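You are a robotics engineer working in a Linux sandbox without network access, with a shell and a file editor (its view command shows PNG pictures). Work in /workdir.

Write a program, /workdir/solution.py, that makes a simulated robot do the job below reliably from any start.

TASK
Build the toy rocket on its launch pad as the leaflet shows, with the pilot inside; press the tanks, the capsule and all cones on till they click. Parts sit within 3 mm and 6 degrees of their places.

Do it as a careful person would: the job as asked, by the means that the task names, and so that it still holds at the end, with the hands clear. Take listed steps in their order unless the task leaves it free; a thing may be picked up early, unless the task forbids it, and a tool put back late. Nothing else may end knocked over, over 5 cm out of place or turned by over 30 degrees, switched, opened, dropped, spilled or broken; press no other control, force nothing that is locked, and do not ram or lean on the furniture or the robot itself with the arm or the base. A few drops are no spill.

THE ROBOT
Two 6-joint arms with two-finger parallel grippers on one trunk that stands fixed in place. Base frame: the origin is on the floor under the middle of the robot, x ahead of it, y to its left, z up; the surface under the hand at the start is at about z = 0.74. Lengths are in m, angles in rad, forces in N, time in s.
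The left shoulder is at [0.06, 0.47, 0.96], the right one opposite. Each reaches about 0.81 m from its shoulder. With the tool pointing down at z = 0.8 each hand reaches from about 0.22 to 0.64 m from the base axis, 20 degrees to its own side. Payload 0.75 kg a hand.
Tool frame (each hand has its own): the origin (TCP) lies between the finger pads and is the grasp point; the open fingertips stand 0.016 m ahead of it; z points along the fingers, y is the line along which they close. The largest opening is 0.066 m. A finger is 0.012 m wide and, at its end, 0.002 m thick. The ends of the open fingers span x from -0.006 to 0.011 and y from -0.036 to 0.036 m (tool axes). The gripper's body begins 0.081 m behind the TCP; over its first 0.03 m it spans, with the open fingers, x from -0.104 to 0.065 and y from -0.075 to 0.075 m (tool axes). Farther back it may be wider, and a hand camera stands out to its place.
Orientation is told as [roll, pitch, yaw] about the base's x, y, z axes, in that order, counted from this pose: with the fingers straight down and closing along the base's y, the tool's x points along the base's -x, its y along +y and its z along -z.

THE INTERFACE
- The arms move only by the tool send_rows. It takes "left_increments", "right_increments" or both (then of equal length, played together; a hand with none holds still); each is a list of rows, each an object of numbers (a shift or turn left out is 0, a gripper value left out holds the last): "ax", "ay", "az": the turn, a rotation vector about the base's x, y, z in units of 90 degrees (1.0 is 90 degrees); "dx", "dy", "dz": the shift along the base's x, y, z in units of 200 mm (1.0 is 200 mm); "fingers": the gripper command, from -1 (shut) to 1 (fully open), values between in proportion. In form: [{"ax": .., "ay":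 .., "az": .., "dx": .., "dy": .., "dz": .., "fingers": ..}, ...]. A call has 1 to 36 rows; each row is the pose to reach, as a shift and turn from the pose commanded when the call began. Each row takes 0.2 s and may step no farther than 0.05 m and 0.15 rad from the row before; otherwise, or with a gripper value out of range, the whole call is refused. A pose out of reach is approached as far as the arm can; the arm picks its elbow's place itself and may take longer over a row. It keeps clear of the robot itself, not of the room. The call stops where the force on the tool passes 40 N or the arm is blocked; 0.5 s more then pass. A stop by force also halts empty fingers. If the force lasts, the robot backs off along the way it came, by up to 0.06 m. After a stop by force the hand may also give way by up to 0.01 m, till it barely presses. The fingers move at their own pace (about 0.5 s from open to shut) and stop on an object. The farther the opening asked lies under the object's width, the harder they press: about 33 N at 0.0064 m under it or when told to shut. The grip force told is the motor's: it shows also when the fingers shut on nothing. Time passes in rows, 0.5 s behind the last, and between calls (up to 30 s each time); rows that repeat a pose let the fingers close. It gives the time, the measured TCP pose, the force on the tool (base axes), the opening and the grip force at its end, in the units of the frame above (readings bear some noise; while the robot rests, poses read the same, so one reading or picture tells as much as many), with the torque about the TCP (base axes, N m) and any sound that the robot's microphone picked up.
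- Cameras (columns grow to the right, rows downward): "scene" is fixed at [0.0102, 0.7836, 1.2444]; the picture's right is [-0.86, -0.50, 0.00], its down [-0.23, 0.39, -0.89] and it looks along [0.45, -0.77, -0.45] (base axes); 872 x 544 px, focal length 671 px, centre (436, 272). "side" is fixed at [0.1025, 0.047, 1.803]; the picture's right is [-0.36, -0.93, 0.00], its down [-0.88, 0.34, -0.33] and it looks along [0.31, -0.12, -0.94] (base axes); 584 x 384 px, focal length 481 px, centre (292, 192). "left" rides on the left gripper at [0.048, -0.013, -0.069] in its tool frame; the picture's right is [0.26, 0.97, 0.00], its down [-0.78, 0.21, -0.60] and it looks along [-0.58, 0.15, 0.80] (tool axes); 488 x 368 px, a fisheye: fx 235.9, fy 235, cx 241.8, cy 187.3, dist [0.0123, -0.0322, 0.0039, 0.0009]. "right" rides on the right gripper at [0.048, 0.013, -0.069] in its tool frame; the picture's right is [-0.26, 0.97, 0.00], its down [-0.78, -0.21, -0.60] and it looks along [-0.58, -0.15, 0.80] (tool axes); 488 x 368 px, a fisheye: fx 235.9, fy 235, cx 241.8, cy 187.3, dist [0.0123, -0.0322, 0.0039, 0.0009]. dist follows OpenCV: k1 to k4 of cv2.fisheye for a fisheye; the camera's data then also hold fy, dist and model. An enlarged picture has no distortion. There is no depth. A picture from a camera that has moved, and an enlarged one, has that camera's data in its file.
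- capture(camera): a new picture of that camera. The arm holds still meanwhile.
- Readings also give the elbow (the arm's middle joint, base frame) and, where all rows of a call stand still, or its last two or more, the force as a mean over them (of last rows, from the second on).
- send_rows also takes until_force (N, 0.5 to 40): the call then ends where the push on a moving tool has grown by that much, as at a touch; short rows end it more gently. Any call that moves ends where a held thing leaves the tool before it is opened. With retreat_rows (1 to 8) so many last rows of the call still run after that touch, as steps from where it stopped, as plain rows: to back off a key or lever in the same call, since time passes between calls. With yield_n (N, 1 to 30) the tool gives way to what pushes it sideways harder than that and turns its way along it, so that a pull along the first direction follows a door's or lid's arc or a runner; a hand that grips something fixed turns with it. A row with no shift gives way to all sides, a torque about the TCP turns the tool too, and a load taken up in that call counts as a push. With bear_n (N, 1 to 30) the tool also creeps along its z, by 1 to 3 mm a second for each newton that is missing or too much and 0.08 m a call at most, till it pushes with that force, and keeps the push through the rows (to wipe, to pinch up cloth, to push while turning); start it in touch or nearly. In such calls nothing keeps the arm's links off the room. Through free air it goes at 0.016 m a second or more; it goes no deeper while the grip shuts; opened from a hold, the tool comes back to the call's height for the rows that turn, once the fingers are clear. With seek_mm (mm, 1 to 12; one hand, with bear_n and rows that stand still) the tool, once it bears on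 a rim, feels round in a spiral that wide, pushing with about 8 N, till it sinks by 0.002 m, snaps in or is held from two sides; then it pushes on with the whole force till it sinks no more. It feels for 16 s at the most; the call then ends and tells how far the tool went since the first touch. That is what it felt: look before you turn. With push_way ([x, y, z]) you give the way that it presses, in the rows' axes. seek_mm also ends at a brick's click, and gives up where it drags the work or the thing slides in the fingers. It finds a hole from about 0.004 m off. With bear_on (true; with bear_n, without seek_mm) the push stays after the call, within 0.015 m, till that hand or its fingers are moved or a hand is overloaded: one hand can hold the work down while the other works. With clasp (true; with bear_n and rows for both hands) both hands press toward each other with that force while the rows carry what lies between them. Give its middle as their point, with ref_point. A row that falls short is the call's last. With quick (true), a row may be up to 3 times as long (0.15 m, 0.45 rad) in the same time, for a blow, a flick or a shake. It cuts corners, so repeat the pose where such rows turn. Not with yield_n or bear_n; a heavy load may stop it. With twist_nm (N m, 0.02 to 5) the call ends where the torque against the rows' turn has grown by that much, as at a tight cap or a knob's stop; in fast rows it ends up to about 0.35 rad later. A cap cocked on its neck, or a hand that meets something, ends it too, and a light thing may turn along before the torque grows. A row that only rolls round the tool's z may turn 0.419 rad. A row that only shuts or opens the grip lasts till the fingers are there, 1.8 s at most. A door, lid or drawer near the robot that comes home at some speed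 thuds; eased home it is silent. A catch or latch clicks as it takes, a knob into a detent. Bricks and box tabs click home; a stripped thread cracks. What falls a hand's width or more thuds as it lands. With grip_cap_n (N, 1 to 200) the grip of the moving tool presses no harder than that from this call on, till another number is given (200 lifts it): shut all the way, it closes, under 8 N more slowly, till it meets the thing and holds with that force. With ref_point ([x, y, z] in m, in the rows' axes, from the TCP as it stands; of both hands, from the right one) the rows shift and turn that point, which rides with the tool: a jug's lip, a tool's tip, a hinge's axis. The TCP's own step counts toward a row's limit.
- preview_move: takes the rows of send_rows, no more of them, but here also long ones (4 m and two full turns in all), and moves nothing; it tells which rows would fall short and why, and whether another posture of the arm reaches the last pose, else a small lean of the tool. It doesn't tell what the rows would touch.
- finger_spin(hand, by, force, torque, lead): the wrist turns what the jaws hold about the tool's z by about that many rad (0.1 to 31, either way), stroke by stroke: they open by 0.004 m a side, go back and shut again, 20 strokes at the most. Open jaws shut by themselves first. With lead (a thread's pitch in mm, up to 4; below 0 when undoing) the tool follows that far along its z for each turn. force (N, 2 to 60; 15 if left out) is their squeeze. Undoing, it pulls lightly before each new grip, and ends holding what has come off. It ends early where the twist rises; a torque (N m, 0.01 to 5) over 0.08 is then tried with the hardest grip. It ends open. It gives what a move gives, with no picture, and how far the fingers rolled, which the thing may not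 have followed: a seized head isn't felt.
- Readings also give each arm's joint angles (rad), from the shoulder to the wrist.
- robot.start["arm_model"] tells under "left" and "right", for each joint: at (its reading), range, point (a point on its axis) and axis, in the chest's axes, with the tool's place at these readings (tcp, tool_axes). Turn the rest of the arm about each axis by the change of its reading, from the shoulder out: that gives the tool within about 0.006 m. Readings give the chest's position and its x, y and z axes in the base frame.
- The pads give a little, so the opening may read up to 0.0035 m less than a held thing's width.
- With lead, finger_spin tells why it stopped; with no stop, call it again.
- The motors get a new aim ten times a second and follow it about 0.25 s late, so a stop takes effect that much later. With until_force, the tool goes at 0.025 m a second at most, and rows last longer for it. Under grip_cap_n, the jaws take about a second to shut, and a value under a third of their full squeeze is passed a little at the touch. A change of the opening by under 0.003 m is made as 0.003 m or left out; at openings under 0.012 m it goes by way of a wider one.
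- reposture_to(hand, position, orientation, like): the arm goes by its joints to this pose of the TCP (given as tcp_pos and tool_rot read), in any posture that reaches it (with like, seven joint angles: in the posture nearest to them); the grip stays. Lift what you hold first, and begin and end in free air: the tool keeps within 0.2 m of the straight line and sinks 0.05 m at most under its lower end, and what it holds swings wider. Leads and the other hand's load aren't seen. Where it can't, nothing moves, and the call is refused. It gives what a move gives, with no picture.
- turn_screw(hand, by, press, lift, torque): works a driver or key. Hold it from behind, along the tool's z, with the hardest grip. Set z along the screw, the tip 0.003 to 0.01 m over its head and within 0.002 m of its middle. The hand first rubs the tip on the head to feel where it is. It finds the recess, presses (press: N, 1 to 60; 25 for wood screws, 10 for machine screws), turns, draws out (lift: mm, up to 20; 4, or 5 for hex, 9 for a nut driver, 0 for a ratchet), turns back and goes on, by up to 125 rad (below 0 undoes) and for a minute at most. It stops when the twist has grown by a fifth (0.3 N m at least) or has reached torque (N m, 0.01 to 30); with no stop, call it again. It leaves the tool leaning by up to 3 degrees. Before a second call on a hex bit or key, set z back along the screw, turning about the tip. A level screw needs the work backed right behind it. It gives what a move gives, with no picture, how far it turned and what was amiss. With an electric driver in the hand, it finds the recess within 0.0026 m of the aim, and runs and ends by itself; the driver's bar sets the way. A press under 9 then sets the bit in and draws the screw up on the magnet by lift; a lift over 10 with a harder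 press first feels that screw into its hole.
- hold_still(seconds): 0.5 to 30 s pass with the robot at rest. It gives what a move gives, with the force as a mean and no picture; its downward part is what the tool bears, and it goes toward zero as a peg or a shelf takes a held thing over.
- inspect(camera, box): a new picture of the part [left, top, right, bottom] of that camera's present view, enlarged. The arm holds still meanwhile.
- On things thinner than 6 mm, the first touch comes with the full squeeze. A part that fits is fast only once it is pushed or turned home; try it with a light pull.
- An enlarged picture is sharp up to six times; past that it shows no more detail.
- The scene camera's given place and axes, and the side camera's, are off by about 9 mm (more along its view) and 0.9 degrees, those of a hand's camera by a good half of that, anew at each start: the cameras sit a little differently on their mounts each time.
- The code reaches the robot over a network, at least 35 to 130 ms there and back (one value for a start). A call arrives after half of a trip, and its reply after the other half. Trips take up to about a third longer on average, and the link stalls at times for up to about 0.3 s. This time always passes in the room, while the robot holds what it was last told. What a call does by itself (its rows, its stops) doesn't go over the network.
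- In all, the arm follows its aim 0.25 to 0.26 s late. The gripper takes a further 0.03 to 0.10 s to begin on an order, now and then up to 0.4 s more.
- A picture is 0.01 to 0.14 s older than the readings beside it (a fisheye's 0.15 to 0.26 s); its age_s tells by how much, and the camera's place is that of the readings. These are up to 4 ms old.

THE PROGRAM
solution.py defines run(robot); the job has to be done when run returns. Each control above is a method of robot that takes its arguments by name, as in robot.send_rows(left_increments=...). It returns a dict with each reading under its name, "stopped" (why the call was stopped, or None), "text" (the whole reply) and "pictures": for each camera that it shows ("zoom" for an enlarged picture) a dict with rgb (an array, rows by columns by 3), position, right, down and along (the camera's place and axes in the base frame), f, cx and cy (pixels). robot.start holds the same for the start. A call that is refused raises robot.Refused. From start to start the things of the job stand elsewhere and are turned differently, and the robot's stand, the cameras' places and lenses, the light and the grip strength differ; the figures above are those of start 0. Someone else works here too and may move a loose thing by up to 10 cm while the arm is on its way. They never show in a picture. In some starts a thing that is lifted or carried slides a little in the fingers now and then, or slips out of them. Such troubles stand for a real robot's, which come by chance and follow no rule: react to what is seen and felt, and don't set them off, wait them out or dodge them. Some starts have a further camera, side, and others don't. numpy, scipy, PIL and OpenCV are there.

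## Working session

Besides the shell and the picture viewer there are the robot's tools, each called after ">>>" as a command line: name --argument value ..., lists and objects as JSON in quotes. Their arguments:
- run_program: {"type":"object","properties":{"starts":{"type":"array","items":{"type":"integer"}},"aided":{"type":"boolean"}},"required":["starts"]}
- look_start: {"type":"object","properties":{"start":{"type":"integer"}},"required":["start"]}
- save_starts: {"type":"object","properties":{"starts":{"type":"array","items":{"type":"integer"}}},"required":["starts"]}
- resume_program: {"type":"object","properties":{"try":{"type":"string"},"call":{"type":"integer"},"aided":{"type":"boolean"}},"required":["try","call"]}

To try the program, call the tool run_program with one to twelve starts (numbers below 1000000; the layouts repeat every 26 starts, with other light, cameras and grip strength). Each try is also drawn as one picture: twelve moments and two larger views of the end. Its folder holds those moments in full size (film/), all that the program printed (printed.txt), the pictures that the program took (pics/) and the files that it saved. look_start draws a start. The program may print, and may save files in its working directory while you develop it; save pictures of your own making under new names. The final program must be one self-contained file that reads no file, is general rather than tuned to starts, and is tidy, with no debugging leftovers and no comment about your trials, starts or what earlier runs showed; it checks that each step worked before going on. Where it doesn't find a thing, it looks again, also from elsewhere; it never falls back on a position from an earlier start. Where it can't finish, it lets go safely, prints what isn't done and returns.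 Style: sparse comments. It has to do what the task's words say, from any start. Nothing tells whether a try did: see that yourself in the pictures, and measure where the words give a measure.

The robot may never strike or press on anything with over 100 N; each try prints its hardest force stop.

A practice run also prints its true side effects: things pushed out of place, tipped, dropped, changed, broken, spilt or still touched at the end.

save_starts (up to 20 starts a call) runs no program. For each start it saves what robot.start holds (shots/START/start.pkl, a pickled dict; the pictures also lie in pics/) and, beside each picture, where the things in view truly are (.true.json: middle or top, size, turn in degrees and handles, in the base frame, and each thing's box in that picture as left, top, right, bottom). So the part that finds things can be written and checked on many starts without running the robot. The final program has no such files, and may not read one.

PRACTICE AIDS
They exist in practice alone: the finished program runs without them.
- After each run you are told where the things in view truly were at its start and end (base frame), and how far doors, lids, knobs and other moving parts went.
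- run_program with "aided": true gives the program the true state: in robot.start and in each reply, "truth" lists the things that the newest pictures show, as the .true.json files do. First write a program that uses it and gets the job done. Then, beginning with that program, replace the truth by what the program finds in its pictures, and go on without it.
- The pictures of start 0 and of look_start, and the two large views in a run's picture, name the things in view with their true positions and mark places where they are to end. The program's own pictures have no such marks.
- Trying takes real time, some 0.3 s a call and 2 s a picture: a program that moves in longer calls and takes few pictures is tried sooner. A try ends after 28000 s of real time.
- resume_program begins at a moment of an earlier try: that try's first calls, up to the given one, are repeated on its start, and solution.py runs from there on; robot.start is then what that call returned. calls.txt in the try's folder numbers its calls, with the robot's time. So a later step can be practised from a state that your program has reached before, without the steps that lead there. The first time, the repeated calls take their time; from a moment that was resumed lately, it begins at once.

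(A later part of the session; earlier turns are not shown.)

```bash
cd /workdir; cat src/h_job.py
```

```text
# ---------------------------------------------------------------- the job

STATION = np.array([0.39, -0.02])
BENCH_HEIGHT, STAND_HEIGHT, TABLE_LENGTH = 0.125, 0.14, 1.02
TABLE_VIEWS = ((-0.10, 0.10, 0.95, 15, -20), (-0.14, 0.32, 0.99, 5, 0), (-0.02, 0.38, 0.98, 15, -65),
               (-0.06, 0.22, 0.98, 10, 45))


class Part:
    def __init__(self, kind, T):
        self.kind, self.shape, self.T = kind, kind.shape, T
        self.arm = self.hold = self.gripped = self.bound = self.seat = None
        self.snaps, self.misses, self.grasps, self.lost = 0, 0, [], False

    def clicked(self):
        return self.arm.snaps > self.snaps

    def middle(self):
        return apply(self.T, self.shape.middle)

    def doubt(self, shift, tilt):
        return spread(self.T, shift, tilt, 0.01 if self.kind.round else tilt)


class Job:
    def __init__(self, robot):
        self.arms = {side: Arm(robot, side) for side in ("left", "right")}
        self.floor, self.wall = np.full(Survey.SIZE, TABLE), -np.inf
        self.pad, self.origin, self.free = None, None, None
        self.loose, self.fixtures, self.built, self.marks = [], [], [], []

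    # ---- the scene

    def rocket(self):
        return Shape(Placed(SHAPES["pad"], np.eye(4)), *(Placed(kind.shape, T) for kind, T in self.built))

    def bodies(self, without=None):
        parts = [(p.shape, p.T) for p in self.loose if p is not without and p.hold is None]
        return parts + ([] if self.pad is None or without is self.pad else [(self.rocket(), self.pad.T)])

    def terrain(self, without=None):
        return Terrain(self.floor, self.wall, self.bodies(without) + self.fixtures)

    def neighbours(self, part):
        return [(s, T) for s, T in self.bodies(part) if norm(T[:2, 3] - part.T[:2, 3]) < 0.13]

    def over(self, arm, goal, part=None):
        """Two poses that lead the hand and what it holds over everything to above the goal."""
        here = arm.tool()
        hang = 0.02
        if part is not None and part.hold is not None:
            hang = max(hang, *(T[2, 3] - corners(part.shape, T @ part.hold)[:, 2].min() for T in (here, goal)))
        z = self.terrain().highest(here[:3, 3], goal[:3, 3], 0.11) + hang + 0.04
        return [shifted(T, max(z - T[2, 3], 0.0) * UP) for T in (here, goal)]

    def park(self, arm):
        home = pointing([0.3, 0.33 * arm.sign, 1.03], 10 * DEG, 0)
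        if norm(gap(home, arm.tool())[:3]) > 0.05:
            arm.move(*self.over(arm, home), home, width=OPEN)
        if arm.adrift:
            arm.reset(arm.joints(home))

    def use(self, side):
        """The arm of this side, with the other one out of its way."""
        self.park(self.arms["left" if side == "right" else "right"])
        return self.arms[side]

    # ---- finding things

    def tour(self, arm, middle):
        """Pictures of this arm's half of the table, and enlarged ones of the pad where it shows."""
        views, zooms = [], []
        for x, y, z, tilt, yaw in TABLE_VIEWS:
            T = pointing([middle[0] + x, middle[1] + y * arm.sign, z], tilt * DEG, yaw * DEG * arm.sign)
            arm.move(*self.over(arm, T), width=OPEN)
            self.glance(arm, views, zooms)
        return views, zooms

    def glance(self, arm, views, zooms):
        views.append(arm.look())
        guess = spot_pad(views[-1])
        if guess is not None and not self.built:
            zooms.append((arm.look(corners(SHAPES["pad"], guess), 15), guess))
        return guess

    def explore(self):
        """Looks over the table with both hands and calibrates the arms on the pad."""
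        views, zooms = {}, []
        for arm in self.arms.values():
            arm.reset(arm.joints(pointing([0.3, 0.33 * arm.sign, 1.03], 10 * DEG, 0)))
        for arm in self.arms.values():
            views[arm], guess = [], None
            for x, y in ((0.36, 0.14), (0.42, 0.05), (0.3, 0.05)):
                arm.move(pointing([x, y * arm.sign, 1.02], 8 * DEG, -10 * DEG * arm.sign), width=OPEN)
                arm.gain = arm.gain * balance(arm.look())
                guess = self.glance(arm, views[arm], zooms)
                if guess is not None:
                    break
            if guess is None:
                raise Trouble("the launch pad is not in sight")
            more = self.tour(arm, guess[:3, 3])
            views[arm] += more[0]
            zooms += more[1]
            self.park(arm)
            find_fingers(arm, views[arm])
        self.sight_pad(zooms)
        for arm in views:
            views[arm] = [arm.placed(view) for view in views[arm]]
        self.map_floor(Survey(sum(views.values(), [])))
        for arm in views:
            self.search(arm, Survey(views[arm]))

    def sight_pad(self, zooms):
        fits = [(view, turned_pad(view.arm.placed(view), guess)) for view, guess in zooms]
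        fits = [(view, ways) for view, ways in fits if max(f.score for f in ways) > 0.55 and ways[0].count > 120]
        if len({view.arm for view, _ in fits}) < 2:
            raise Trouble("the launch pad does not show clearly")

        def like(ways, T):
            return max(ways, key=lambda f: abs(f.T[:3, 0] @ T[:3, 0]))

        T = max((f.T for f in max(fits, key=lambda v: v[1][0].score * v[1][0].count)[1]),
                key=lambda T: sum(like(ways, T).score for _, ways in fits))
        mark = Landmark(T)
        for view, ways in fits:
            found = like(ways, T)
            if found.T[:3, 0] @ T[:3, 0] < 0:
                found.T = found.T @ spun(np.pi)
            mark.add(view, found)
        self.marks = [mark]
        calibrate(list(self.arms.values()), self.marks)
        if np.mean(np.array(mark.misses()) < 0.004) < 0.6:
            raise Trouble("the views of the launch pad do not agree")
        self.pad = Part(KINDS["pad"], mark.T)
        self.origin = mark.T[:3, 3]

    def map_floor(self, survey):
        """Marks the boards, their pegs, the leaflet and the furniture, and where the table is bare."""
        wood, grey = (survey.tinted(colour, TABLE + 0.005) for colour in (WOOD, WHITE))
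        boards = cv2.morphologyEx((wood > 0.5).astype(np.uint8), cv2.MORPH_OPEN, disc(0.006))
        boards = cv2.morphologyEx(boards, cv2.MORPH_CLOSE, disc(0.024)) > 0
        X, Y, _ = np.moveaxis(Survey.grid(0.0), -1, 0)
        x, y = X - self.origin[0], Y - self.origin[1]
        notch = find_notch(grey, (np.abs(x - 0.12) < 0.15) & (np.abs(y - 0.43) < 0.12))
        bench = BENCH_HEIGHT * ((X > notch[0] - 0.006) & (Y > notch[1] - 0.003))
        leaflet = np.clip(2 * (x - 0.115), 0, 0.26) * (np.abs(y) < 0.25)
        pegs = boards * (0.006 + 0.006 * (grey > 0.75))
        self.floor = TABLE + np.maximum.reduce([pegs, leaflet, bench, STAND_HEIGHT * (X < 0.17)])
        self.wall = notch[1] - TABLE_LENGTH
        self.free = (self.floor <= TABLE) & ((grey > 0.4) | (np.hypot(x, y) < 0.1))

    def wanted(self, kind):
        """How many parts of this kind are not on the rocket yet."""
        return len(dict(STEPS)[kind.name]) - sum(k is kind for k, _ in self.built)

    def search(self, arm, survey):
        """Finds the parts of this arm's side that are not known, and shares the likely spots out among them."""
        grid = Survey.grid(0.0)
        x, y, _ = np.moveaxis(grid - self.origin, -1, 0)
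        region = (np.abs(x + 0.04) < 0.25) & (np.abs(y * arm.sign - 0.29) < 0.27) & (self.floor < TABLE + 0.1)
        self.loose = [p for p in self.loose if not (p.lost and p.kind.side == arm.side)]
        for part, radius in [(self.pad, 0.075)] + [(p, 0.02) for p in self.loose]:
            region &= np.linalg.norm((grid - part.middle())[..., :2], axis=-1) > radius
        kinds = [k for k in KINDS.values() if k.side == arm.side
                 for _ in range(self.wanted(k) - sum(p.kind is k for p in self.loose))]
        hits = []
        for kind in dict.fromkeys(kinds):
            for T in survey.find(kind.shape, kind.colour, kind.stances, region, kinds.count(kind) + 3):
                part = Part(kind, T)
                fits = [fit(view, kind.shape, T, part.doubt(0.005, 0.12), (), (5, 4, 3)) for view in survey.views]
                hits.append((sum(f.score * f.count for f in fits) / (sum(f.count for f in fits) + 10), part))
        spots = []
        for score, part in sorted(hits, key=lambda h: -h[0]):
            spot = next((s for at, s in spots if norm((at - part.middle())[:2]) < 0.025), None)
            if spot is None:
                spots.append((part.middle(), spot := {}))
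            spot.setdefault(part.kind, (score, part))
        table = np.array([[spot.get(kind, [0])[0] for _, spot in spots] for kind in kinds]).reshape(len(kinds), -1)
        views = [(view, view.C, [view.hand]) for view in survey.views]
        for i, j in zip(*linear_sum_assignment(-table ** 2)):
            if table[i, j] > 0.45:
                part = spots[j][1][kinds[i]][1]
                part.T = max((Fit(part.shape, part.T, views, part.T, part.doubt(0.005, tilt), (5, 4, 3))
                              for tilt in (0.005, 0.12)), key=lambda f: f.score - 0.03 * (lean(f.T) > 2 * DEG)).T
                self.loose.append(part)
        self.fixtures = self.fixtures or [(HOLDER, p.T) for p in self.loose if p.kind.name == "fin"]

    def look_again(self, arm):
        self.search(arm, Survey(self.tour(arm, self.origin)[0]))

    def sight(self, arm, part, reach):
        """Looks closely at a part that rests within reach of its known place."""
        shape = self.rocket() if part is self.pad else part.shape
        around = corners(shape, part.T)
        view = arm.look(np.vstack([around + d for d in np.r_[np.eye(3), -np.eye(3)] * reach]))
        others = self.neighbours(part)
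        still = spread(part.T, reach / 2, 0.01, 0.01 if part.kind.round else 5 * reach)
        found = locate(view, shape, part.T, reach, still, others)
        if found.score < 0.7:
            turns = ([0.3 * level(a) for a in np.arange(6) * np.pi / 3] if part.kind.round
                     else [a * UP for a in (-0.35, -0.17, 0.17, 0.35)])
            guesses = [part.T] + [turned(part.T, turn, shape.middle) for turn in turns if reach > 0.005]
            other = max((locate(view, shape, T, reach, part.doubt(reach, 0.15), others, 1) for T in guesses),
                        key=lambda f: f.score)
            found = other if other.score > found.score + 0.04 else found
        sunk = part.T[2, 3] - found.T[2, 3]
        if abs(sunk) > 0.006:
            other = locate(view, shape, shifted(found.T, sunk * UP), 0.003, still, others, 1)
            found = max(found, other, key=lambda f: f.score - 5 * abs(part.T[2, 3] - f.T[2, 3]))
        print(f"     sight {part.kind.name} {found.score:.2f} {(gap(found.T, part.T)*U6).round(1)}")  # dbg
        if found.score < (0.45 if reach > 0.005 else 0.33):
            part.lost = True
            raise Trouble(f"the {part.kind.name} is not where it was")
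        part.T = found.T

    # ---- taking

    def take(self, arm, part, plan):
        """Grips a part. plan() gives the grasp for the part's present pose."""
        kind, grasp = part.kind, plan()
        rise = max(kind.top - kind.grip[2], 0.012) + 0.025
        for attempt in range(4):
            above = raised(part.T, rise) @ grasp
            far = norm(gap(above, arm.tool()) * [1, 1, 0, 0.05, 0.05, 0.05]) > 0.02
            arm.settle(above, self.over(arm, above) if far else (), width=kind.opening)
            self.sight(arm, part, 0.008 if attempt else 0.025)
            grasp = grasp if attempt else plan()
            miss = gap(raised(part.T, rise) @ grasp, arm.tool())
            if norm(miss[:3]) < 0.005 and norm(miss[3:]) < 5 * DEG:
                break
        part.grasps.append(grasp)
        for attempt in range(4):
            arm.settle(part.T @ grasp)
            self.sight(arm, part, 0.004)
            miss = inv(part.T @ grasp) @ arm.tool()
            if np.abs(apply(miss, FINGERTIP) - FINGERTIP).max() < 0.0018:
                break
        hold = inv(arm.tool()) @ part.T
        arm.grip(0.0)
        if abs(arm.width + 0.0015 - kind.width) > min(0.005, kind.width / 2):
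            arm.grip(kind.opening)
            raise Trouble(f"the fingers did not close on the {kind.name}")
        part.hold = part.gripped = shifted(hold, [0, -apply(hold, kind.grip)[1], 0])
        part.arm, part.snaps = arm, arm.snaps

    def let_go(self, arm, part):
        """Eases off, opens the fingers and draws them up."""
        arm.play([arm.q + 0.5 * arm.lag])
        arm.grip(min(OPEN, part.kind.width + 0.014))
        part.hold = None
        arm.rise(part.kind.top - part.kind.grip[2] + 0.022)

    # ---- the pad

    def station(self):
        """The bare spot where both arms can work best, with the pegs across the right arm's way."""
        room = self.free & (self.terrain(self.pad).height <= TABLE + 0.001)
        room = cv2.erode(room.astype(np.uint8), disc(0.084)) > 0
        room[Survey.index(self.pad.T[:3, 3])] = True
        spots = Survey.grid(TABLE)[room]
        spot = spots[np.linalg.norm(spots[:, :2] - STATION, axis=1).argmin()]
        return upright(spot, heading(self.arms["right"].chain.shoulder - spot) + np.pi / 2)

    def plan_move(self, way, turn):
        """The arm, hold, grasp and path that take the pad easiest and farthest by this way and turn."""
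        pad, whole, terrain, options = self.pad, self.terrain(), self.terrain(self.pad), []
        kinds = [TAIL_ON_PAD] if self.built else [KINDS["pad"], ROUND_POST]
        for arm, kind in itertools.product(self.arms.values(), kinds):
            points = hand_points(kind.opening)
            grasps = [kind.grasp(tilt * DEG, w) for tilt in range(10, 55, 8) for w in kind.ways]
            firsts = [effort(arm, pad.T @ grasp, 0.04, whole, points) + 6 * (kind is ROUND_POST) for grasp in grasps]
            for k in np.argsort(firsts)[:24]:
                for s, t in itertools.product((1, 0.5) if norm(way) > 0.04 else (1,), (1, 0.5, 0.25, 0)):
                    if t == 0 and norm(way) < 0.04:
                        continue
                    path = [shifted(pad.T, f * s * way) @ spun(f * t * turn) for f in np.arange(1, 7) / 6]
                    cost = max(effort(arm, T @ grasps[k], 0.04, terrain, points) for T in path[1::2])
                    left = 60 * (1 - s) * norm(way) + 3 * (1 - t) * abs(turn) + 3 * (s * t < 1)
                    options.append((firsts[k] + cost + left, arm, kind, grasps[k], path))
        print(f"     move {min(o[0] for o in options):.1f} {way.round(3)} {turn/DEG:.0f} {min(options, key=lambda o: o[0])[2].width:.3f}")  # dbg
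        return min(options, key=lambda o: o[0])[1:]

    def move_pad(self, goal, period):
        """Brings the pad to a pose, by as many grips of its post or of the tail as that takes."""
        pad = self.pad
        for _ in range(8):
            way = (goal[:3, 3] - pad.T[:3, 3]) * [1, 1, 0]
            turn = wrap(heading(goal[:3, 0]) - heading(pad.T[:3, 0]), period)
< truncated lines 291-300 >
...d.T[:3, 0]))
            self.let_go(arm, pad)
            self.sight(arm, pad, 0.02)
        raise Trouble("the launch pad does not get to its place")

    # ---- putting on

    def around(self, part, place):
        """Points that span a part on its seat and what lies under it."""
        return apply(self.pad.T @ place, np.vstack([part.shape.corners, np.array(square(35, -25)) * MM]))

    def slide(self, view, part, held, behind, unsure):
        """The fit of a held part that allows for its having slid in the fingers, if that is clearly better."""
        loose, tool = part.doubt(0.006, 0.15), part.arm.tool()
        across = unit(np.cross(tool[:3, 1], UP))
        shifts = [(x * across - z * UP) * MM for x in (-5, 0, 5) for z in range(0, 17, 4)]
        slid = bettered(view, part.shape, part.T, held, shifts, loose, behind) if unsure else held
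        slid = max(slid, locate(view, part.shape, slid.T, 0.008, loose, behind), key=lambda f: f.score)
        if slid.score < held.score + 0.03:
            return held
        part.gripped = inv(tool) @ slid.T
        return slid

    def compare(self, arm, part, place, unsure=False):
        """Fits the held part and the rocket in one picture; gives the part's pose in the frame of its seat."""
        rocket, pad = self.rocket(), self.pad
        part.T = arm.tool() @ part.hold
        view = arm.look(np.vstack([corners(part.shape, part.T), self.around(part, place)]), 15)
        for first in (True, False):
            behind = [(rocket, pad.T)]
            held = fit(view, part.shape, arm.tool() @ part.gripped, part.doubt(0.002, 0.02), behind, (6, 3), part.T)
            if first:
                held = self.slide(view, part, held, behind, unsure)
            part.T = held.T
            before = [(part.shape, part.T)]
            base = fit(view, rocket, pad.T, pad.doubt(0.003, 0.015), before, (24, 12, 6, 3) if first else (6, 3))
            if first and (unsure or base.score < 0.5):
                moved = locate(view, rocket, pad.T, 0.018, pad.doubt(0.012, 0.02), before)
                base = moved if moved.score > base.score - 0.02 * unsure else base
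            pad.T = base.T
        print(f"       {held.score:.2f} {base.score:.2f} {(gap(inv(pad.T @ place) @ part.T, np.eye(4))*U6).round(1)} {arm.force}")  # dbg
        if held.score < 0.35 or base.score < 0.35:
            pad.lost = base.score < 0.35
            raise Trouble(f"the {part.kind.name} and the rocket do not show as they should")
        part.hold = inv(arm.tool()) @ part.T
        return inv(pad.T @ place) @ part.T

    def line_up(self, arm, part, place, first):
        """Brings the held part just over its seat; after repeated misses it aims a little to one side or another."""
        kind = part.kind
        aside = 0.008 * unit(place[:3, 3] * [1, 1, 0]) * (kind.name == "booster")
        stages = [raised(shifted(place, aside), kind.entry + 0.016)]
        over_top = self.rocket().corners[:, 2].max() - stages[0][2, 3]
        if first and over_top > 0:
            stages.insert(0, raised(stages[0], over_top + 0.02))
        for k, stage in enumerate(stages):
            goal = self.pad.T @ stage @ inv(part.hold)
            arm.settle(goal, self.over(arm, goal, part) if first and not k else ())
            self.compare(arm, part, place, True)
        place = place @ pose(None, 0.0009 * level(2.4 * part.misses) * (part.misses > 1))
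        for attempt in range(8):
            arm.settle(self.pad.T @ raised(place, kind.entry + 0.005) @ inv(part.hold))
            miss = self.compare(arm, part, place)
            if norm(miss[:2, 3]) < 0.0006 + 0.00015 * attempt and norm(rvec(miss[:3, :3])) < (1 + 0.3 * attempt) * DEG:
                break
        return miss[2, 3]

    def lower(self, arm, part, place, height, goal):
        """Lowers the held part to under the goal height, working it past whatever it catches on."""
        down = -self.pad.T[:3, 2]
        for attempt in range(3):
            if attempt:
                print("     wiggle")  # dbg
                arm.wiggle(apply(part.T, part.kind.grip), down)
            else:
                arm.sink((height - max(goal - 0.004, -0.001)) * down)
            height = self.compare(arm, part, place, attempt > 0)[2, 3]
            if height < goal or part.clicked():
                break
        return height

    def press(self, arm, part):
        """Pushes the held part down ever harder till it clicks."""
        touch, point, down = arm.q + arm.lag, part.T[:3, 3], -self.pad.T[:3, 2]
        for force in (10, 16, 22, 27, 31):
            if part.clicked():
                break
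            arm.push(touch, point, force * down)
            print(f"     push {force} {arm.force}")  # dbg
        arm.play([(arm.aim + arm.q) / 2, arm.q, arm.q])

    def put_on(self, arm, part, place):
        kind = part.kind
        part.bound = place = place @ spun(best_seat(arm, kind, self.pad.T @ place, part.hold, self.terrain())[1])
        for attempt in range(3):
            height = self.line_up(arm, part, place, not attempt)
            print("     enter")  # dbg
            height = self.lower(arm, part, place, height, kind.entry - 0.003)
            if height < kind.entry - 0.003:
                print("     down")  # dbg
                height = self.lower(arm, part, place, height, kind.drop)
            if height < max(kind.drop + 0.002, kind.entry - (0.006 if attempt else 0.02)):
                break
            arm.rise(max(kind.entry + 0.012 - height, 0.01))
            part.misses += 1
        else:
            raise Trouble(f"the {kind.name} does not go in")
        part.seat = place
        if kind.click:
            self.press(arm, part)
        if kind.click and not part.clicked():
            arm.wiggle(part.T[:3, 3], -self.pad.T[:3, 2])
            self.press(arm, part)
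        self.let_go(arm, part)

    def check(self, arm, part):
        """Looks, if need be from several sides, how far above its seat a part that was let go has come to rest."""
        rocket, pad, place = self.rocket(), self.pad, part.seat
        for side in (0, 0.6, -0.6):
            way = heading(pad.T[:3, 3] - arm.chain.shoulder) + side
            top = apply(pad.T @ place, part.kind.top * UP)
            spot = pointing(top - 0.045 * level(way), 30 * DEG, way)
            spot[2, 3] = z = max(top[2], self.terrain().highest(top, spot[:3, 3] - 0.05 * level(way), 0.06)) + 0.04
            arm.move(shifted(arm.tool(), max(z + 0.02 - arm.tool()[2, 3], 0) * UP), spot)
            view = arm.look(self.around(part, place), 15)
            base = locate(view, rocket, pad.T, 0.008, pad.doubt(0.008, 0.02), [(part.shape, pad.T @ place)])
            if base.score < 0.35:
                continue
            pad.T, T = base.T, base.T @ place
            sliding = spread(T, 0.0003, 0.012, 0.008 if part.kind.round else 0.05)
            sliding[:3, :3] -= 0.999 * np.outer(T[:3, 2], T[:3, 2]) * sliding[0, 0]
            found = max((fit(view, part.shape, raised(T, z), sliding, [(rocket, base.T)], (10, 5, 3))
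                         for z in np.arange(0, part.kind.entry + 0.001, 0.004)), key=lambda f: f.score)
            print(f"     check {(gap(inv(T)@found.T,np.eye(4))*U6).round(1)} {base.score:.2f} {found.score:.2f}")  # dbg
            if found.score > 0.35:
                part.T = found.T
                return (inv(T) @ found.T)[2, 3]
        if base.score < 0.35:
            pad.lost = True
            raise Trouble("the rocket is not where it was")
        part.seat, part.lost = None, True
        raise Trouble(f"the {part.kind.name} is not on the rocket")

    def facing(self, T):
        """The angle by which the x axis of a pose on the pad points past the right shoulder."""
        return abs(wrap(heading(self.arms["right"].chain.shoulder - self.pad.T[:3, 3]) - heading(T[:3, 0])))

    def present(self, kind, seats, best, leeway):
        """Turns the pad, if need be, till one of these seats, or better two, face the right arm within its reach."""
        arm, grasps = self.arms["right"], [kind.grasp(30 * DEG, way) for way in kind.ways]
        taking = [min((strain(arm, p.T @ G, self.wall) for p in self.loose if p.kind is kind), default=0) for G in grasps]

        def putting(place):
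            costs = [strain(arm, raised(place @ spun(yaw), kind.entry) @ G, self.wall) + first - min(taking)
                     for G, first in zip(grasps, taking) for yaw in kind.yaws]
            askew = abs(self.facing(place) - best) / leeway
            return min(costs) + 2 * askew ** 2 + 100 * (askew > 1)

        def cost(turn):
            first, *rest = sorted(putting(self.pad.T @ spun(turn) @ seat) for seat in seats)
            return first + sum(min(second, 6) for second in rest[:1]) + 6 * (turn != 0) + 0.05 * abs(turn)

        turns = [0.0] + [sign * a * DEG for a in range(12, 181, 6) for sign in (-1, 1)]
        print(f"     present {cost(0.0):.1f} {min(map(cost, turns)):.1f} {min(turns, key=cost)/DEG:.0f}")  # dbg
        self.move_pad(self.pad.T @ spun(min(turns, key=cost)), 2 * np.pi)

    def fetch(self, kind, seats):
        """Takes a part of this kind, unless one is in the hand, and puts it on the handiest free seat."""
        seats = [T for T in seats if not any(k is kind and norm((T - S)[:3, 3]) < MM for k, S in self.built)]
        part = self.held()
        if part is None and kind.name == "fin":
            self.present(kind, seats, 0.0, 60 * DEG)
        if part is None and kind.name == "fuel":
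            self.present(KINDS["yoke"], dict(STEPS)["yoke"], 90 * DEG, 40 * DEG)
        place, arm = min(seats, key=lambda seat: self.facing(self.pad.T @ seat)), self.use(kind.side)

        def plan(part):
            return best_grasp(arm, kind, part.T, self.pad.T @ place, self.terrain(part), part.grasps)

        if part is None:
            if not any(p.kind is kind and not p.lost for p in self.loose):
                self.look_again(arm)
            parts = [p for p in self.loose if p.kind is kind and not p.lost]
            if not parts:
                raise Trouble(f"no {kind.name} is in sight")
            part = min(parts, key=lambda p: plan(p)[0] if norm(gap(p.T, self.pad.T)[:2]) > 0.06 else 0)
            self.take(arm, part, lambda: plan(part)[1])
            arm.rise(0.035)
        self.put_on(arm, part, place)
        return part

    def add(self, kind, seats):
        part = next((p for p in self.loose if p.seat is not None), None) or self.fetch(kind, seats)
        height, place = self.check(part.arm, part), part.seat
        part.seat = None
        if not (part.clicked() if kind.click else height < 0.004):
            raise Trouble(f"the {kind.name} is not home")
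        self.loose.remove(part)
        self.built.append((kind, place))

    # ---- trouble

    def held(self):
        return next((p for p in self.loose if p.hold is not None), None)

    def find_pad(self, arm):
        """Looks for the pad from above, wherever it has got to."""
        rocket, pad = self.rocket(), self.pad
        for x, y in ((-0.12, 0.06), (-0.06, 0.14), (-0.14, -0.02)):
            spot = pointing([pad.T[0, 3] + x, pad.T[1, 3] + y * arm.sign, 1.0], 15 * DEG, -35 * DEG * arm.sign)
            arm.move(*self.over(arm, spot, self.held()))
            guess = spot_pad(arm.look())
            if guess is None:
                continue
            guess = upright(guess[:3, 3], heading(pad.T[:3, 0]))
            view = arm.look(corners(rocket, guess), 25)
            guesses = [guess @ spun(a * DEG) for a in range(-90, 90, 15)]
            found = max((locate(view, rocket, T, 0.02, spread(T, 0.02, 0.03, 0.15), (), 1) for T in guesses),
                        key=lambda f: f.score)
            print(f"     pad found {found.score:.2f} {(gap(found.T, pad.T)*U6).round()}")  # dbg
            if found.score > 0.45:
                pad.T, pad.lost = found.T, False
                return
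        raise Trouble("the launch pad is not in sight")

    def recover(self):
        """Gets the hands clear and finds out what they still hold."""
        part = self.held()
        if self.pad is not None and self.pad.hold is not None:
            self.pad.T, self.pad.lost = self.pad.arm.tool() @ self.pad.hold, True
            self.pad.arm.grip(min(OPEN, self.pad.kind.width + 0.014))
            self.pad.hold = None
        if part is not None and (part.seat is not None or part.kind.click and part.clicked()):
            part.seat = part.bound
            self.let_go(part.arm, part)
        elif part is not None:
            part.arm.grip(0.0)
            if part.arm.width < 0.001:
                part.hold, part.lost = None, True
                part.arm.grip(part.kind.opening)
        for arm in self.arms.values():
            if arm.tool()[2, 3] < 1.0:
                arm.move(self.over(arm, arm.tool(), self.held())[0])
            if arm.adrift:
                arm.reset(arm.aim)
        if self.pad is not None and self.pad.lost:
            self.find_pad(min(self.arms.values(), key=lambda a: norm(gap(a.tool(), self.pad.T)[:2])))

    def persist(self, step, *arguments):
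        """Does a step, and after trouble does it again."""
        for attempt in range(6):
            try:
                if attempt:
                    self.recover()
                return step(*arguments)
            except Trouble as trouble:
                print(f"Trouble: {trouble}.")
                last = trouble
        raise last

    def set_down(self, part):
        """Puts a held part on the nearest bare spot of the table."""
        arm = part.arm
        room = cv2.erode((self.free & (self.terrain().height <= TABLE + 0.001)).astype(np.uint8), disc(0.045)) > 0
        spots = Survey.grid(TABLE)[room]
        spot = spots[np.linalg.norm(spots[:, :2] - [0.33, 0.2 * arm.sign], axis=1).argmin()]
        part.T = upright(spot, heading((arm.tool() @ part.hold)[:3, 0]))
        goal = part.T @ inv(part.hold)
        arm.settle(goal, self.over(arm, goal, part))
        self.let_go(arm, part)

    def leave(self):
        """Lets go of what is still held and takes both hands away."""
        if self.held() is not None:
            self.set_down(self.held())
        for arm in self.arms.values():
            self.park(arm)


def run(robot):
    job, undone = Job(robot), []
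    try:
        job.persist(job.explore)
        job.persist(job.move_pad, job.station(), np.pi)
        for name, seats in STEPS:
            for _ in seats:
                job.persist(job.add, KINDS[name], seats)
    except Trouble as trouble:
        missing = [name for name, _ in STEPS if job.wanted(KINDS[name])]
        undone.append(f"{trouble}; still to go on: {', '.join(missing)}")
    try:
        job.persist(job.leave)
    except Trouble as trouble:
        undone.append(f"the hands may not be clear, as {trouble}")
    print("Not done: " + "; ".join(undone) + "." if undone else "The rocket is built.")
```

```bash
cd /workdir; sed -n 286,303p src/h_job.py; cat src/a_geom.py src/c_models.py src/g_plan.py
```

```text
        """Brings the pad to a pose, by as many grips of its post or of the tail as that takes."""
        pad = self.pad
        for _ in range(8):
            way = (goal[:3, 3] - pad.T[:3, 3]) * [1, 1, 0]
            turn = wrap(heading(goal[:3, 0]) - heading(pad.T[:3, 0]), period)
            if norm(way) < (0.03 if self.built else 0.02) and abs(turn) < 9 * DEG:
                return
            arm, pad.kind, grasp, path = self.plan_move(way, turn)
            self.take(self.use(arm.side), pad, lambda: grasp)
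            lift = self.terrain(pad).highest(pad.T[:3, 3], path[-1][:3, 3], 0.075) - TABLE + 0.035
            lift = 0.006 if self.built else min(lift, 0.07)
            carried = [shifted(T, lift * UP) @ inv(pad.hold) for T in (pad.T, *path)]
            arm.move(*carried, shifted(carried[-1], -(lift + 0.004) * UP))
            pad.T = arm.tool() @ pad.hold
            pad.T = upright([*pad.T[:2, 3], path[-1][2, 3]], heading(pad.T[:3, 0]))
            self.let_go(arm, pad)
            self.sight(arm, pad, 0.02)
        raise Trouble("the launch pad does not get to its place")
import itertools

import cv2
import numpy as np
from scipy.optimize import least_squares, linear_sum_assignment
from scipy.spatial import ConvexHull
from scipy.spatial.transform import Rotation

MM = 0.001
UP = np.array([0.0, 0.0, 1.0])
DEG = np.pi / 180


def rot(v):
    return cv2.Rodrigues(np.asarray(v, float).reshape(3, 1))[0]


def rvec(R):
    return Rotation.from_matrix(R).as_rotvec()


def pose(R=None, p=(0, 0, 0)):
    T = np.eye(4)
    if R is not None:
        T[:3, :3] = R
    T[:3, 3] = p
    return T


def upright(p, yaw=0.0):
    return pose(rot([0, 0, yaw]), p)


def spun(yaw):
    return upright((0, 0, 0), yaw)


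def raised(T, height):
    """T moved along its own z."""
    return T @ pose(None, height * UP)


def inv(T):
    return pose(T[:3, :3].T, -T[:3, :3].T @ T[:3, 3])


def apply(T, P):
    return np.asarray(P, float) @ T[:3, :3].T + T[:3, 3]


def shifted(T, d):
    return pose(T[:3, :3], T[:3, 3] + d)


def nudged(T, x):
    """T moved by x[:3] and turned by x[3:] about its own origin, in the outer frame's axes."""
    return pose(rot(x[3:]) @ T[:3, :3], T[:3, 3] + x[:3])


def turned(T, turn, point):
    """T turned by an outer rotation vector about a point of its own."""
    return pose(rot(turn) @ T[:3, :3], apply(T, point)) @ pose(None, -np.asarray(point))


def gap(A, B):
    """The nudge that takes B to A."""
    return np.r_[A[:3, 3] - B[:3, 3], rvec(A[:3, :3] @ B[:3, :3].T)]


def norm(v):
    return float(np.linalg.norm(v))


def unit(v):
    v = np.asarray(v, float)
    return v / (np.linalg.norm(v, axis=-1, keepdims=True) + 1e-12)


def ortho(M):
    u, _, v = np.linalg.svd(M)
    return u @ v


def wrap(a, period=2 * np.pi):
    return (a + period / 2) % period - period / 2


def heading(v):
    return float(np.arctan2(v[1], v[0]))


def level(a):
    return np.array([np.cos(a), np.sin(a), 0.0])


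def swing(a, b):
    """The least turn that takes direction a to direction b."""
    c = np.cross(a, b)
    return rot(unit(c) * np.arctan2(norm(c), np.dot(a, b)))


def lean(T):
    return float(np.arccos(np.clip(T[2, 2], -1, 1)))


def cross_matrix(v):
    return np.array([[0, -v[2], v[1]], [v[2], 0, -v[0]], [-v[1], v[0], 0]])



# ---------------------------------------------------------------- the kit and the gripper

def stud(r, z0, z1, colour, bevel=1.5):
    return [(r, z0, colour), (r, z1 - bevel, colour), (r - bevel, z1, colour), (0, z1, colour)]


def square(half, z):
    return [(x * half, y * half, z) for x in (-1, 1) for y in (-1, 1)]


def arc(r, a0, a1, n, x=0.0):
    return [(x + r * np.cos(a), r * np.sin(a)) for a in np.linspace(a0, a1, n)]


def ogive(r, top, tip):
    curve = [(tip + (r - tip) * (1 - 0.48 * s - 0.52 * s ** 3.1), 10 + (top - 10) * s, RED)
             for s in np.linspace(0, 1, 8)]
    return Shape(Lathe([(0, 0, RED), (r, 0, RED), *curve, (0, top, RED)]))


def slotted_drum():
    a = np.arcsin(2.35 / 26)
    slot = [(21.4, -2.35), (21.4, -4.7), (16.5, -4.7), (16.5, 4.7), (21.4, 4.7), (21.4, 2.35)]
    quarter = np.array(slot + arc(26, a, np.pi / 2 - a, 9))
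    return np.vstack([quarter @ rot([0, 0, (k + 0.5) * np.pi / 2])[:2, :2].T for k in range(4)])


def yoke_outline():
    half = arc(13, -np.pi / 2, np.pi / 2, 11, 41) + arc(26, np.pi / 6, 5 * np.pi / 6, 14)
    holes = [arc(r, 0, 2 * np.pi, n, x)[:-1] for r, n, x in ((11.5, 21, 0), (6.6, 15, -41), (6.6, 15, 41))]
    return [half + [(-x, -y) for x, y in half], *holes]


def slab(outline, half, colour):
    return Hull([(x, y, z) for x, z in outline for y in (-half, half)], colour)


SHAPES = {
    "pad": Shape(Hull([(x, y, z) for x, y in arc(80, np.pi / 6, 11 * np.pi / 6, 6) for z in (6, 16)], YELLOW),
                 Lathe([(11, 16, GREY), (11, 36, GREY), (0, 36, GREY)]),
                 Hull(square(8, 36) + square(8, 54) + square(6.5, 57), GREY),
                 *[Lathe(stud(5, 16, 30, GREY), (x, 0)) for x in (-41, 41)]),
    "bell": Shape(Lathe([(12.5, 0, BLACK), (22, 0, BLACK), (17, 11, BLACK), (17, 20, BLACK), (12.5, 20, BLACK),
                         (12.5, 0, BLACK)])),
    "tail": Shape(Plate([slotted_drum()], 0, 44, WHITE), Lathe(stud(11, 44, 54, WHITE))),
    "fin": Shape(Hull([(x, y, z) for x in (0, 4) for y in (-4.4, 4.4) for z in (24.5, 62)]
                      + [(x, y, 22) for x in (1.2, 2.8) for y in (-2.4, 2.4)], RED),
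                 slab([(3.5, 27), (3.5, 62), (10, 62), (10, 27)], 2, RED),
                 slab([(9.99, 62), (43, 24), (43, 0), (33, 0), (9.99, 27)], 2, RED)),
    "fuel": Shape(Lathe([(0, 0, ORANGE), (26, 0, ORANGE), (26, 40, ORANGE), *stud(11, 40, 56, ORANGE)])),
    "booster": Shape(Lathe([(0, 0, WHITE), (13, 0, WHITE), (13, 10, BLACK), (13, 16, WHITE), (13, 84, RED),
                            (13, 96, WHITE), (13, 104, WHITE), *stud(6, 104, 119, WHITE)])),
    "yoke": Shape(Plate(yoke_outline(), 0, 6, BLACK)),
    "cone": ogive(13, 30.1, 1.5),
    "oxygen": Shape(Lathe([(0, 0, WHITE), (26, 0, WHITE), (26, 12, BLUE), (26, 20, WHITE), (26, 32, WHITE),
                           *stud(11, 32, 42, WHITE)])),
    "adapter": Shape(Lathe([(0, 0, BLACK), (26, 0, BLACK), (26, 11, BLACK), (19, 20, BLACK),
                            *stud(11, 20, 30, BLACK)])),
    "capsule": Shape(Lathe([(0, 0, BLUE), (19, 0, BLUE), (19, 14.8, WHITE), (19, 20.8, BLUE), (19, 26, BLUE),
                            (11, 26, BLUE), (11, 33.3, BLUE), (10.3, 34, BLUE), (9, 34, BLUE), (9, 13, BLUE),
                            (0, 13, BLUE)])),
    "pilot": Shape(Lathe([(0, 0, GREEN), (7.7, 0, GREEN), (7.7, 16.2, GREEN), (5.1, 19.2, GREEN), (7.65, 21.8, GREEN),
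                          (7.65, 23.2, WOOD), (7.65, 27.3, GREEN), (7.65, 28.4, GREEN), (4.1, 31.6, GREEN),
                          (0, 31.6, GREEN)])),
    "nose": ogive(19, 42.3, 1.8),
}


def fingers(width):
    """The two fingers in the tool's frame at this opening."""
    solids = []
    for side in (-1, 1):
        def solid(outline):
            return Hull([(x, side * (width / MM / 2 + y), z) for x, z in outline
                         for y in (-0.33 + 0.094 * (16 - z), min(0.18 + 0.428 * (16 - z), 25))], FINGER)

        solids += [solid([(-2, 16), (8.8, 16), (20.6, -42), (23.5, -56), (-26.2, -56), (-21.5, -42)]),
                   solid([(20, -40), (27, -45), (27, -51), (8, -58)]),
                   solid([(-12.6, -56.5), (23.8, -56.5), (23.8, -81), (-12.6, -81)])]
    return Shape(*solids)


# ---------------------------------------------------------------- planning

ALL_ROUND = np.arange(24) * 15 * DEG
HOLDER = Shape(slab([(-2, 0), (-2, 20), (9, 20), (9, 0)], 7, GREY), slab([(23, 0), (23, 12), (43, 12), (43, 0)], 8, GREY))


class Kind:
    """How a kind of part is found, held and put on. Lengths are given in mm."""

    def __init__(self, name, side, colour, grip, width, entry, click=False, drop=3, turns=0, ways=ALL_ROUND, stances=1):
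        self.name, self.side, self.colour, self.shape = name, side, colour, SHAPES[name]
        self.grip, self.width, self.entry, self.click = np.array(grip) * MM, width * MM, entry * MM, click
        self.drop = drop * MM
        self.opening = min(OPEN, self.width + 0.022)
        self.top = self.shape.corners[:, 2].max()
        self.round, self.ways = not turns, ways
        self.yaws = np.arange(turns) * 2 * np.pi / turns if turns else ALL_ROUND
        self.stances = [spun(k * 2 * np.pi / max(turns, 1) / stances) for k in range(stances)]

    def grasp(self, tilt, way):
        """The tool's pose in the part's frame."""
        return pointing(self.grip, tilt, way) @ pose(None, -FINGERTIP)


def fan(middles, half):
    return np.array([m + d for m in middles for d in range(-half, half + 1, 15)]) * DEG


KINDS = {kind.name: kind for kind in (
    Kind("pad", None, YELLOW, (0, 0, 47), 16, 0, turns=2, ways=fan((0, 90, 180, 270), 0)),
    Kind("bell", "left", BLACK, (0, 0, 17), 34, 41),
    Kind("tail", "left", WHITE, (0, 0, 24), 52, 21, turns=4, ways=fan((0, 90, 180, 270), 15), stances=3),
    Kind("fin", "right", RED, (17, 0, 43), 4, 40, drop=27, turns=1, ways=fan((180,), 0), stances=12),
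    Kind("fuel", "left", ORANGE, (0, 0, 22), 52, 10, True),
    Kind("booster", "right", WHITE, (0, 0, 114), 12, 14),
    Kind("yoke", "right", BLACK, (0, 0, 4), 52, 16, turns=2, ways=fan((0, 180), 30), stances=12),
    Kind("cone", "right", RED, (0, 0, 11), 26, 9, True),
    Kind("oxygen", "left", WHITE, (0, 0, 17), 52, 10, True),
    Kind("adapter", "left", BLACK, (0, 0, 10.5), 52, 10, True),
    Kind("capsule", "left", BLUE, (0, 0, 13), 38, 10, True),
    Kind("pilot", "left", GREEN, (0, 0, 28), 15, 20, drop=5),
    Kind("nose", "left", RED, (0, 0, 10.5), 38, 19, True))}
ROUND_POST = Kind("pad", None, YELLOW, (0, 0, 30), 22, 0, turns=2)
TAIL_ON_PAD = Kind("pad", None, YELLOW, (0, 0, 68), 52, 0, turns=2, ways=fan((0, 90, 180, 270), 15))
TAIL_ON_PAD.top = 0.09
KINDS["yoke"].stances = [raised(T, 0.015) for T in KINDS["yoke"].stances]


def seat(z, x=0.0, yaw=0.0):
    return spun(yaw * DEG) @ pose(None, (x * MM, 0, z * MM))


# The leaflet's steps, each with its seats in the pad's frame.
STEPS = [("bell", [seat(16)]), ("tail", [seat(36)]), ("fin", [seat(18, 17, a) for a in (45, 135, 225, 315)]),
         ("fuel", [seat(80)]), ("booster", [seat(16, 41), seat(16, -41)]), ("yoke", [seat(120)]),
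         ("cone", [seat(126, 41), seat(126, -41)]), ("oxygen", [seat(126)]), ("adapter", [seat(158)]),
         ("capsule", [seat(178)]), ("pilot", [seat(192)]), ("nose", [seat(204)])]


def disc(radius):
    n = int(round(radius / Survey.STEP))
    return (np.hypot(*np.mgrid[-n:n + 1, -n:n + 1]) <= n + 0.3).astype(np.uint8)


def hand_points(width):
    """Points on the outside of the fingers, the camera and the gripper's body, in the tool's frame."""
    tips = [(x, side * (width / MM / 2 + y), z) for z in (16, 8, -2, -14, -28, -42, -56) for side in (-1, 1)
            for x in np.linspace(-2 - 0.34 * (16 - z), 9 + 0.2 * (16 - z), 3) for y in (1, min(2 + 0.43 * (16 - z), 25))]
    body = [(x, y, -81) for x in np.linspace(-104, 65, 13) for y in np.linspace(-75, 75, 11)]
    back = [(65, y, z) for y in np.linspace(-75, 75, 11) for z in (-111, -150)]
    camera = [(x, y, -64) for x in (35, 48, 61) for y in (-26, -13, 0, 13, 26)]
    return np.array(tips + body + back + camera) * MM


class Terrain:
    """A height map of the table with these (shape, pose) bodies on it."""

    MARGINS = ((0, 0, 12), (3, 0, 5), (6, 1, 2), (12, 3, 0.7), (21, 6, 0.3))

    def __init__(self, floor, wall, bodies):
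        self.height, self.wall = floor.astype(np.float32), wall
        for shape, T in bodies:
            i, j = Survey.index(corners(shape, T))
            box = np.s_[i.min():i.max() + 1, j.min():j.max() + 1]
            eye = T[:3, 3] + 5 * UP
            P = Survey.point(*np.mgrid[box], T[2, 3])
            rays = unit(P.reshape(-1, 3) - eye)
            z = eye[2] + rays[:, 2] * cast([(shape, shifted(T, -eye))], rays)[0]
            self.height[box] = np.maximum(self.height[box], z.reshape(P.shape[:2]))
        self.grown = [(cv2.dilate(self.height, disc(r * MM)) + up * MM, weight) for r, up, weight in self.MARGINS]

    def crowding(self, P):
        """The cost of having these points so near to things."""
        at = Survey.index(P)
        cost = sum(weight * norm(np.clip((height[at] - P[:, 2]) / 0.005, 0, 1)) for height, weight in self.grown)
        return cost + (max(self.wall + 0.04 - P[:, 1].min(), 0) / 0.005) ** 2

    def highest(self, a, b, radius):
        """The highest point within radius of the line from a to b."""
        band = np.zeros(Survey.SIZE, np.uint8)
        ends = [tuple(int(k) for k in Survey.index(p)[::-1]) for p in (a, b)]
        cv2.line(band, *ends, 1, int(2 * radius / Survey.STEP))
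        return float(self.height[band > 0].max())


def strain(arm, T, wall):
    """The cost of a tool pose near full stretch, the shoulder or a joint's end, or with the elbow near the wall."""
    chain, q = arm.chain, arm.joints(T)
    spare = np.minimum(q - chain.limits[:, 0], chain.limits[:, 1] - q).min()
    span = norm(T[:3, 3] - chain.hand * T[:3, 2] - chain.shoulder)
    elbow = chain.shoulder + chain.upper * np.sin(q[1] + chain.crook) * level(q[0] + arm.flaws[0])
    excess = [(span - 0.54) / 0.015, (0.235 - span) / 0.01, (35 * DEG - q[4]) / (7 * DEG), (0.35 - spare) / 0.06,
              (0.082 - np.hypot(max(0.25 - elbow[0], 0), elbow[1] - wall)) / 0.0025]
    return norm(np.maximum(excess, 0)) ** 2 + 0.25 * (q[3] ** 2 + q[5] ** 2)


def effort(arm, T, rise, terrain, points):
    """The cost of working at the tool pose T and from rise above it."""
    return max(strain(arm, S, terrain.wall) for S in (T, shifted(T, rise * UP))) + terrain.crowding(apply(T, points))


def best_seat(arm, kind, place, hold, terrain):
    """The cost and the best turn of a part about its seat, when it lies at hold in the tool's frame."""
    points = hand_points(min(kind.opening, kind.width + 0.012))
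    return min((effort(arm, place @ spun(yaw) @ inv(hold), kind.entry + 0.02, terrain, points), yaw) for yaw in kind.yaws)


def best_grasp(arm, kind, T, place, terrain, failed=()):
    """The cost and the best grasp for taking the part at T to its place, if possible unlike those that failed."""
    points, options = hand_points(kind.opening), []
    for tilt in np.arange(-28, 36 if kind.name == "fin" else 50, 7) * DEG:
        putting = None
        for way in kind.ways:
            G = kind.grasp(tilt, way)
            if putting is None or not kind.round:
                putting = best_seat(arm, kind, place, inv(G), terrain)[0]
            slant = ((tilt - 20 * DEG) / (15 * DEG)) ** 2
            cost = effort(arm, T @ G, 0.05, terrain, points) + 1.5 * putting + min(slant, 4)
            cost += 2 * sum(norm(gap(G, other)[3:]) < 0.2 for other in failed)
            options.append((cost, G))
    return min(options, key=lambda o: o[0])
```

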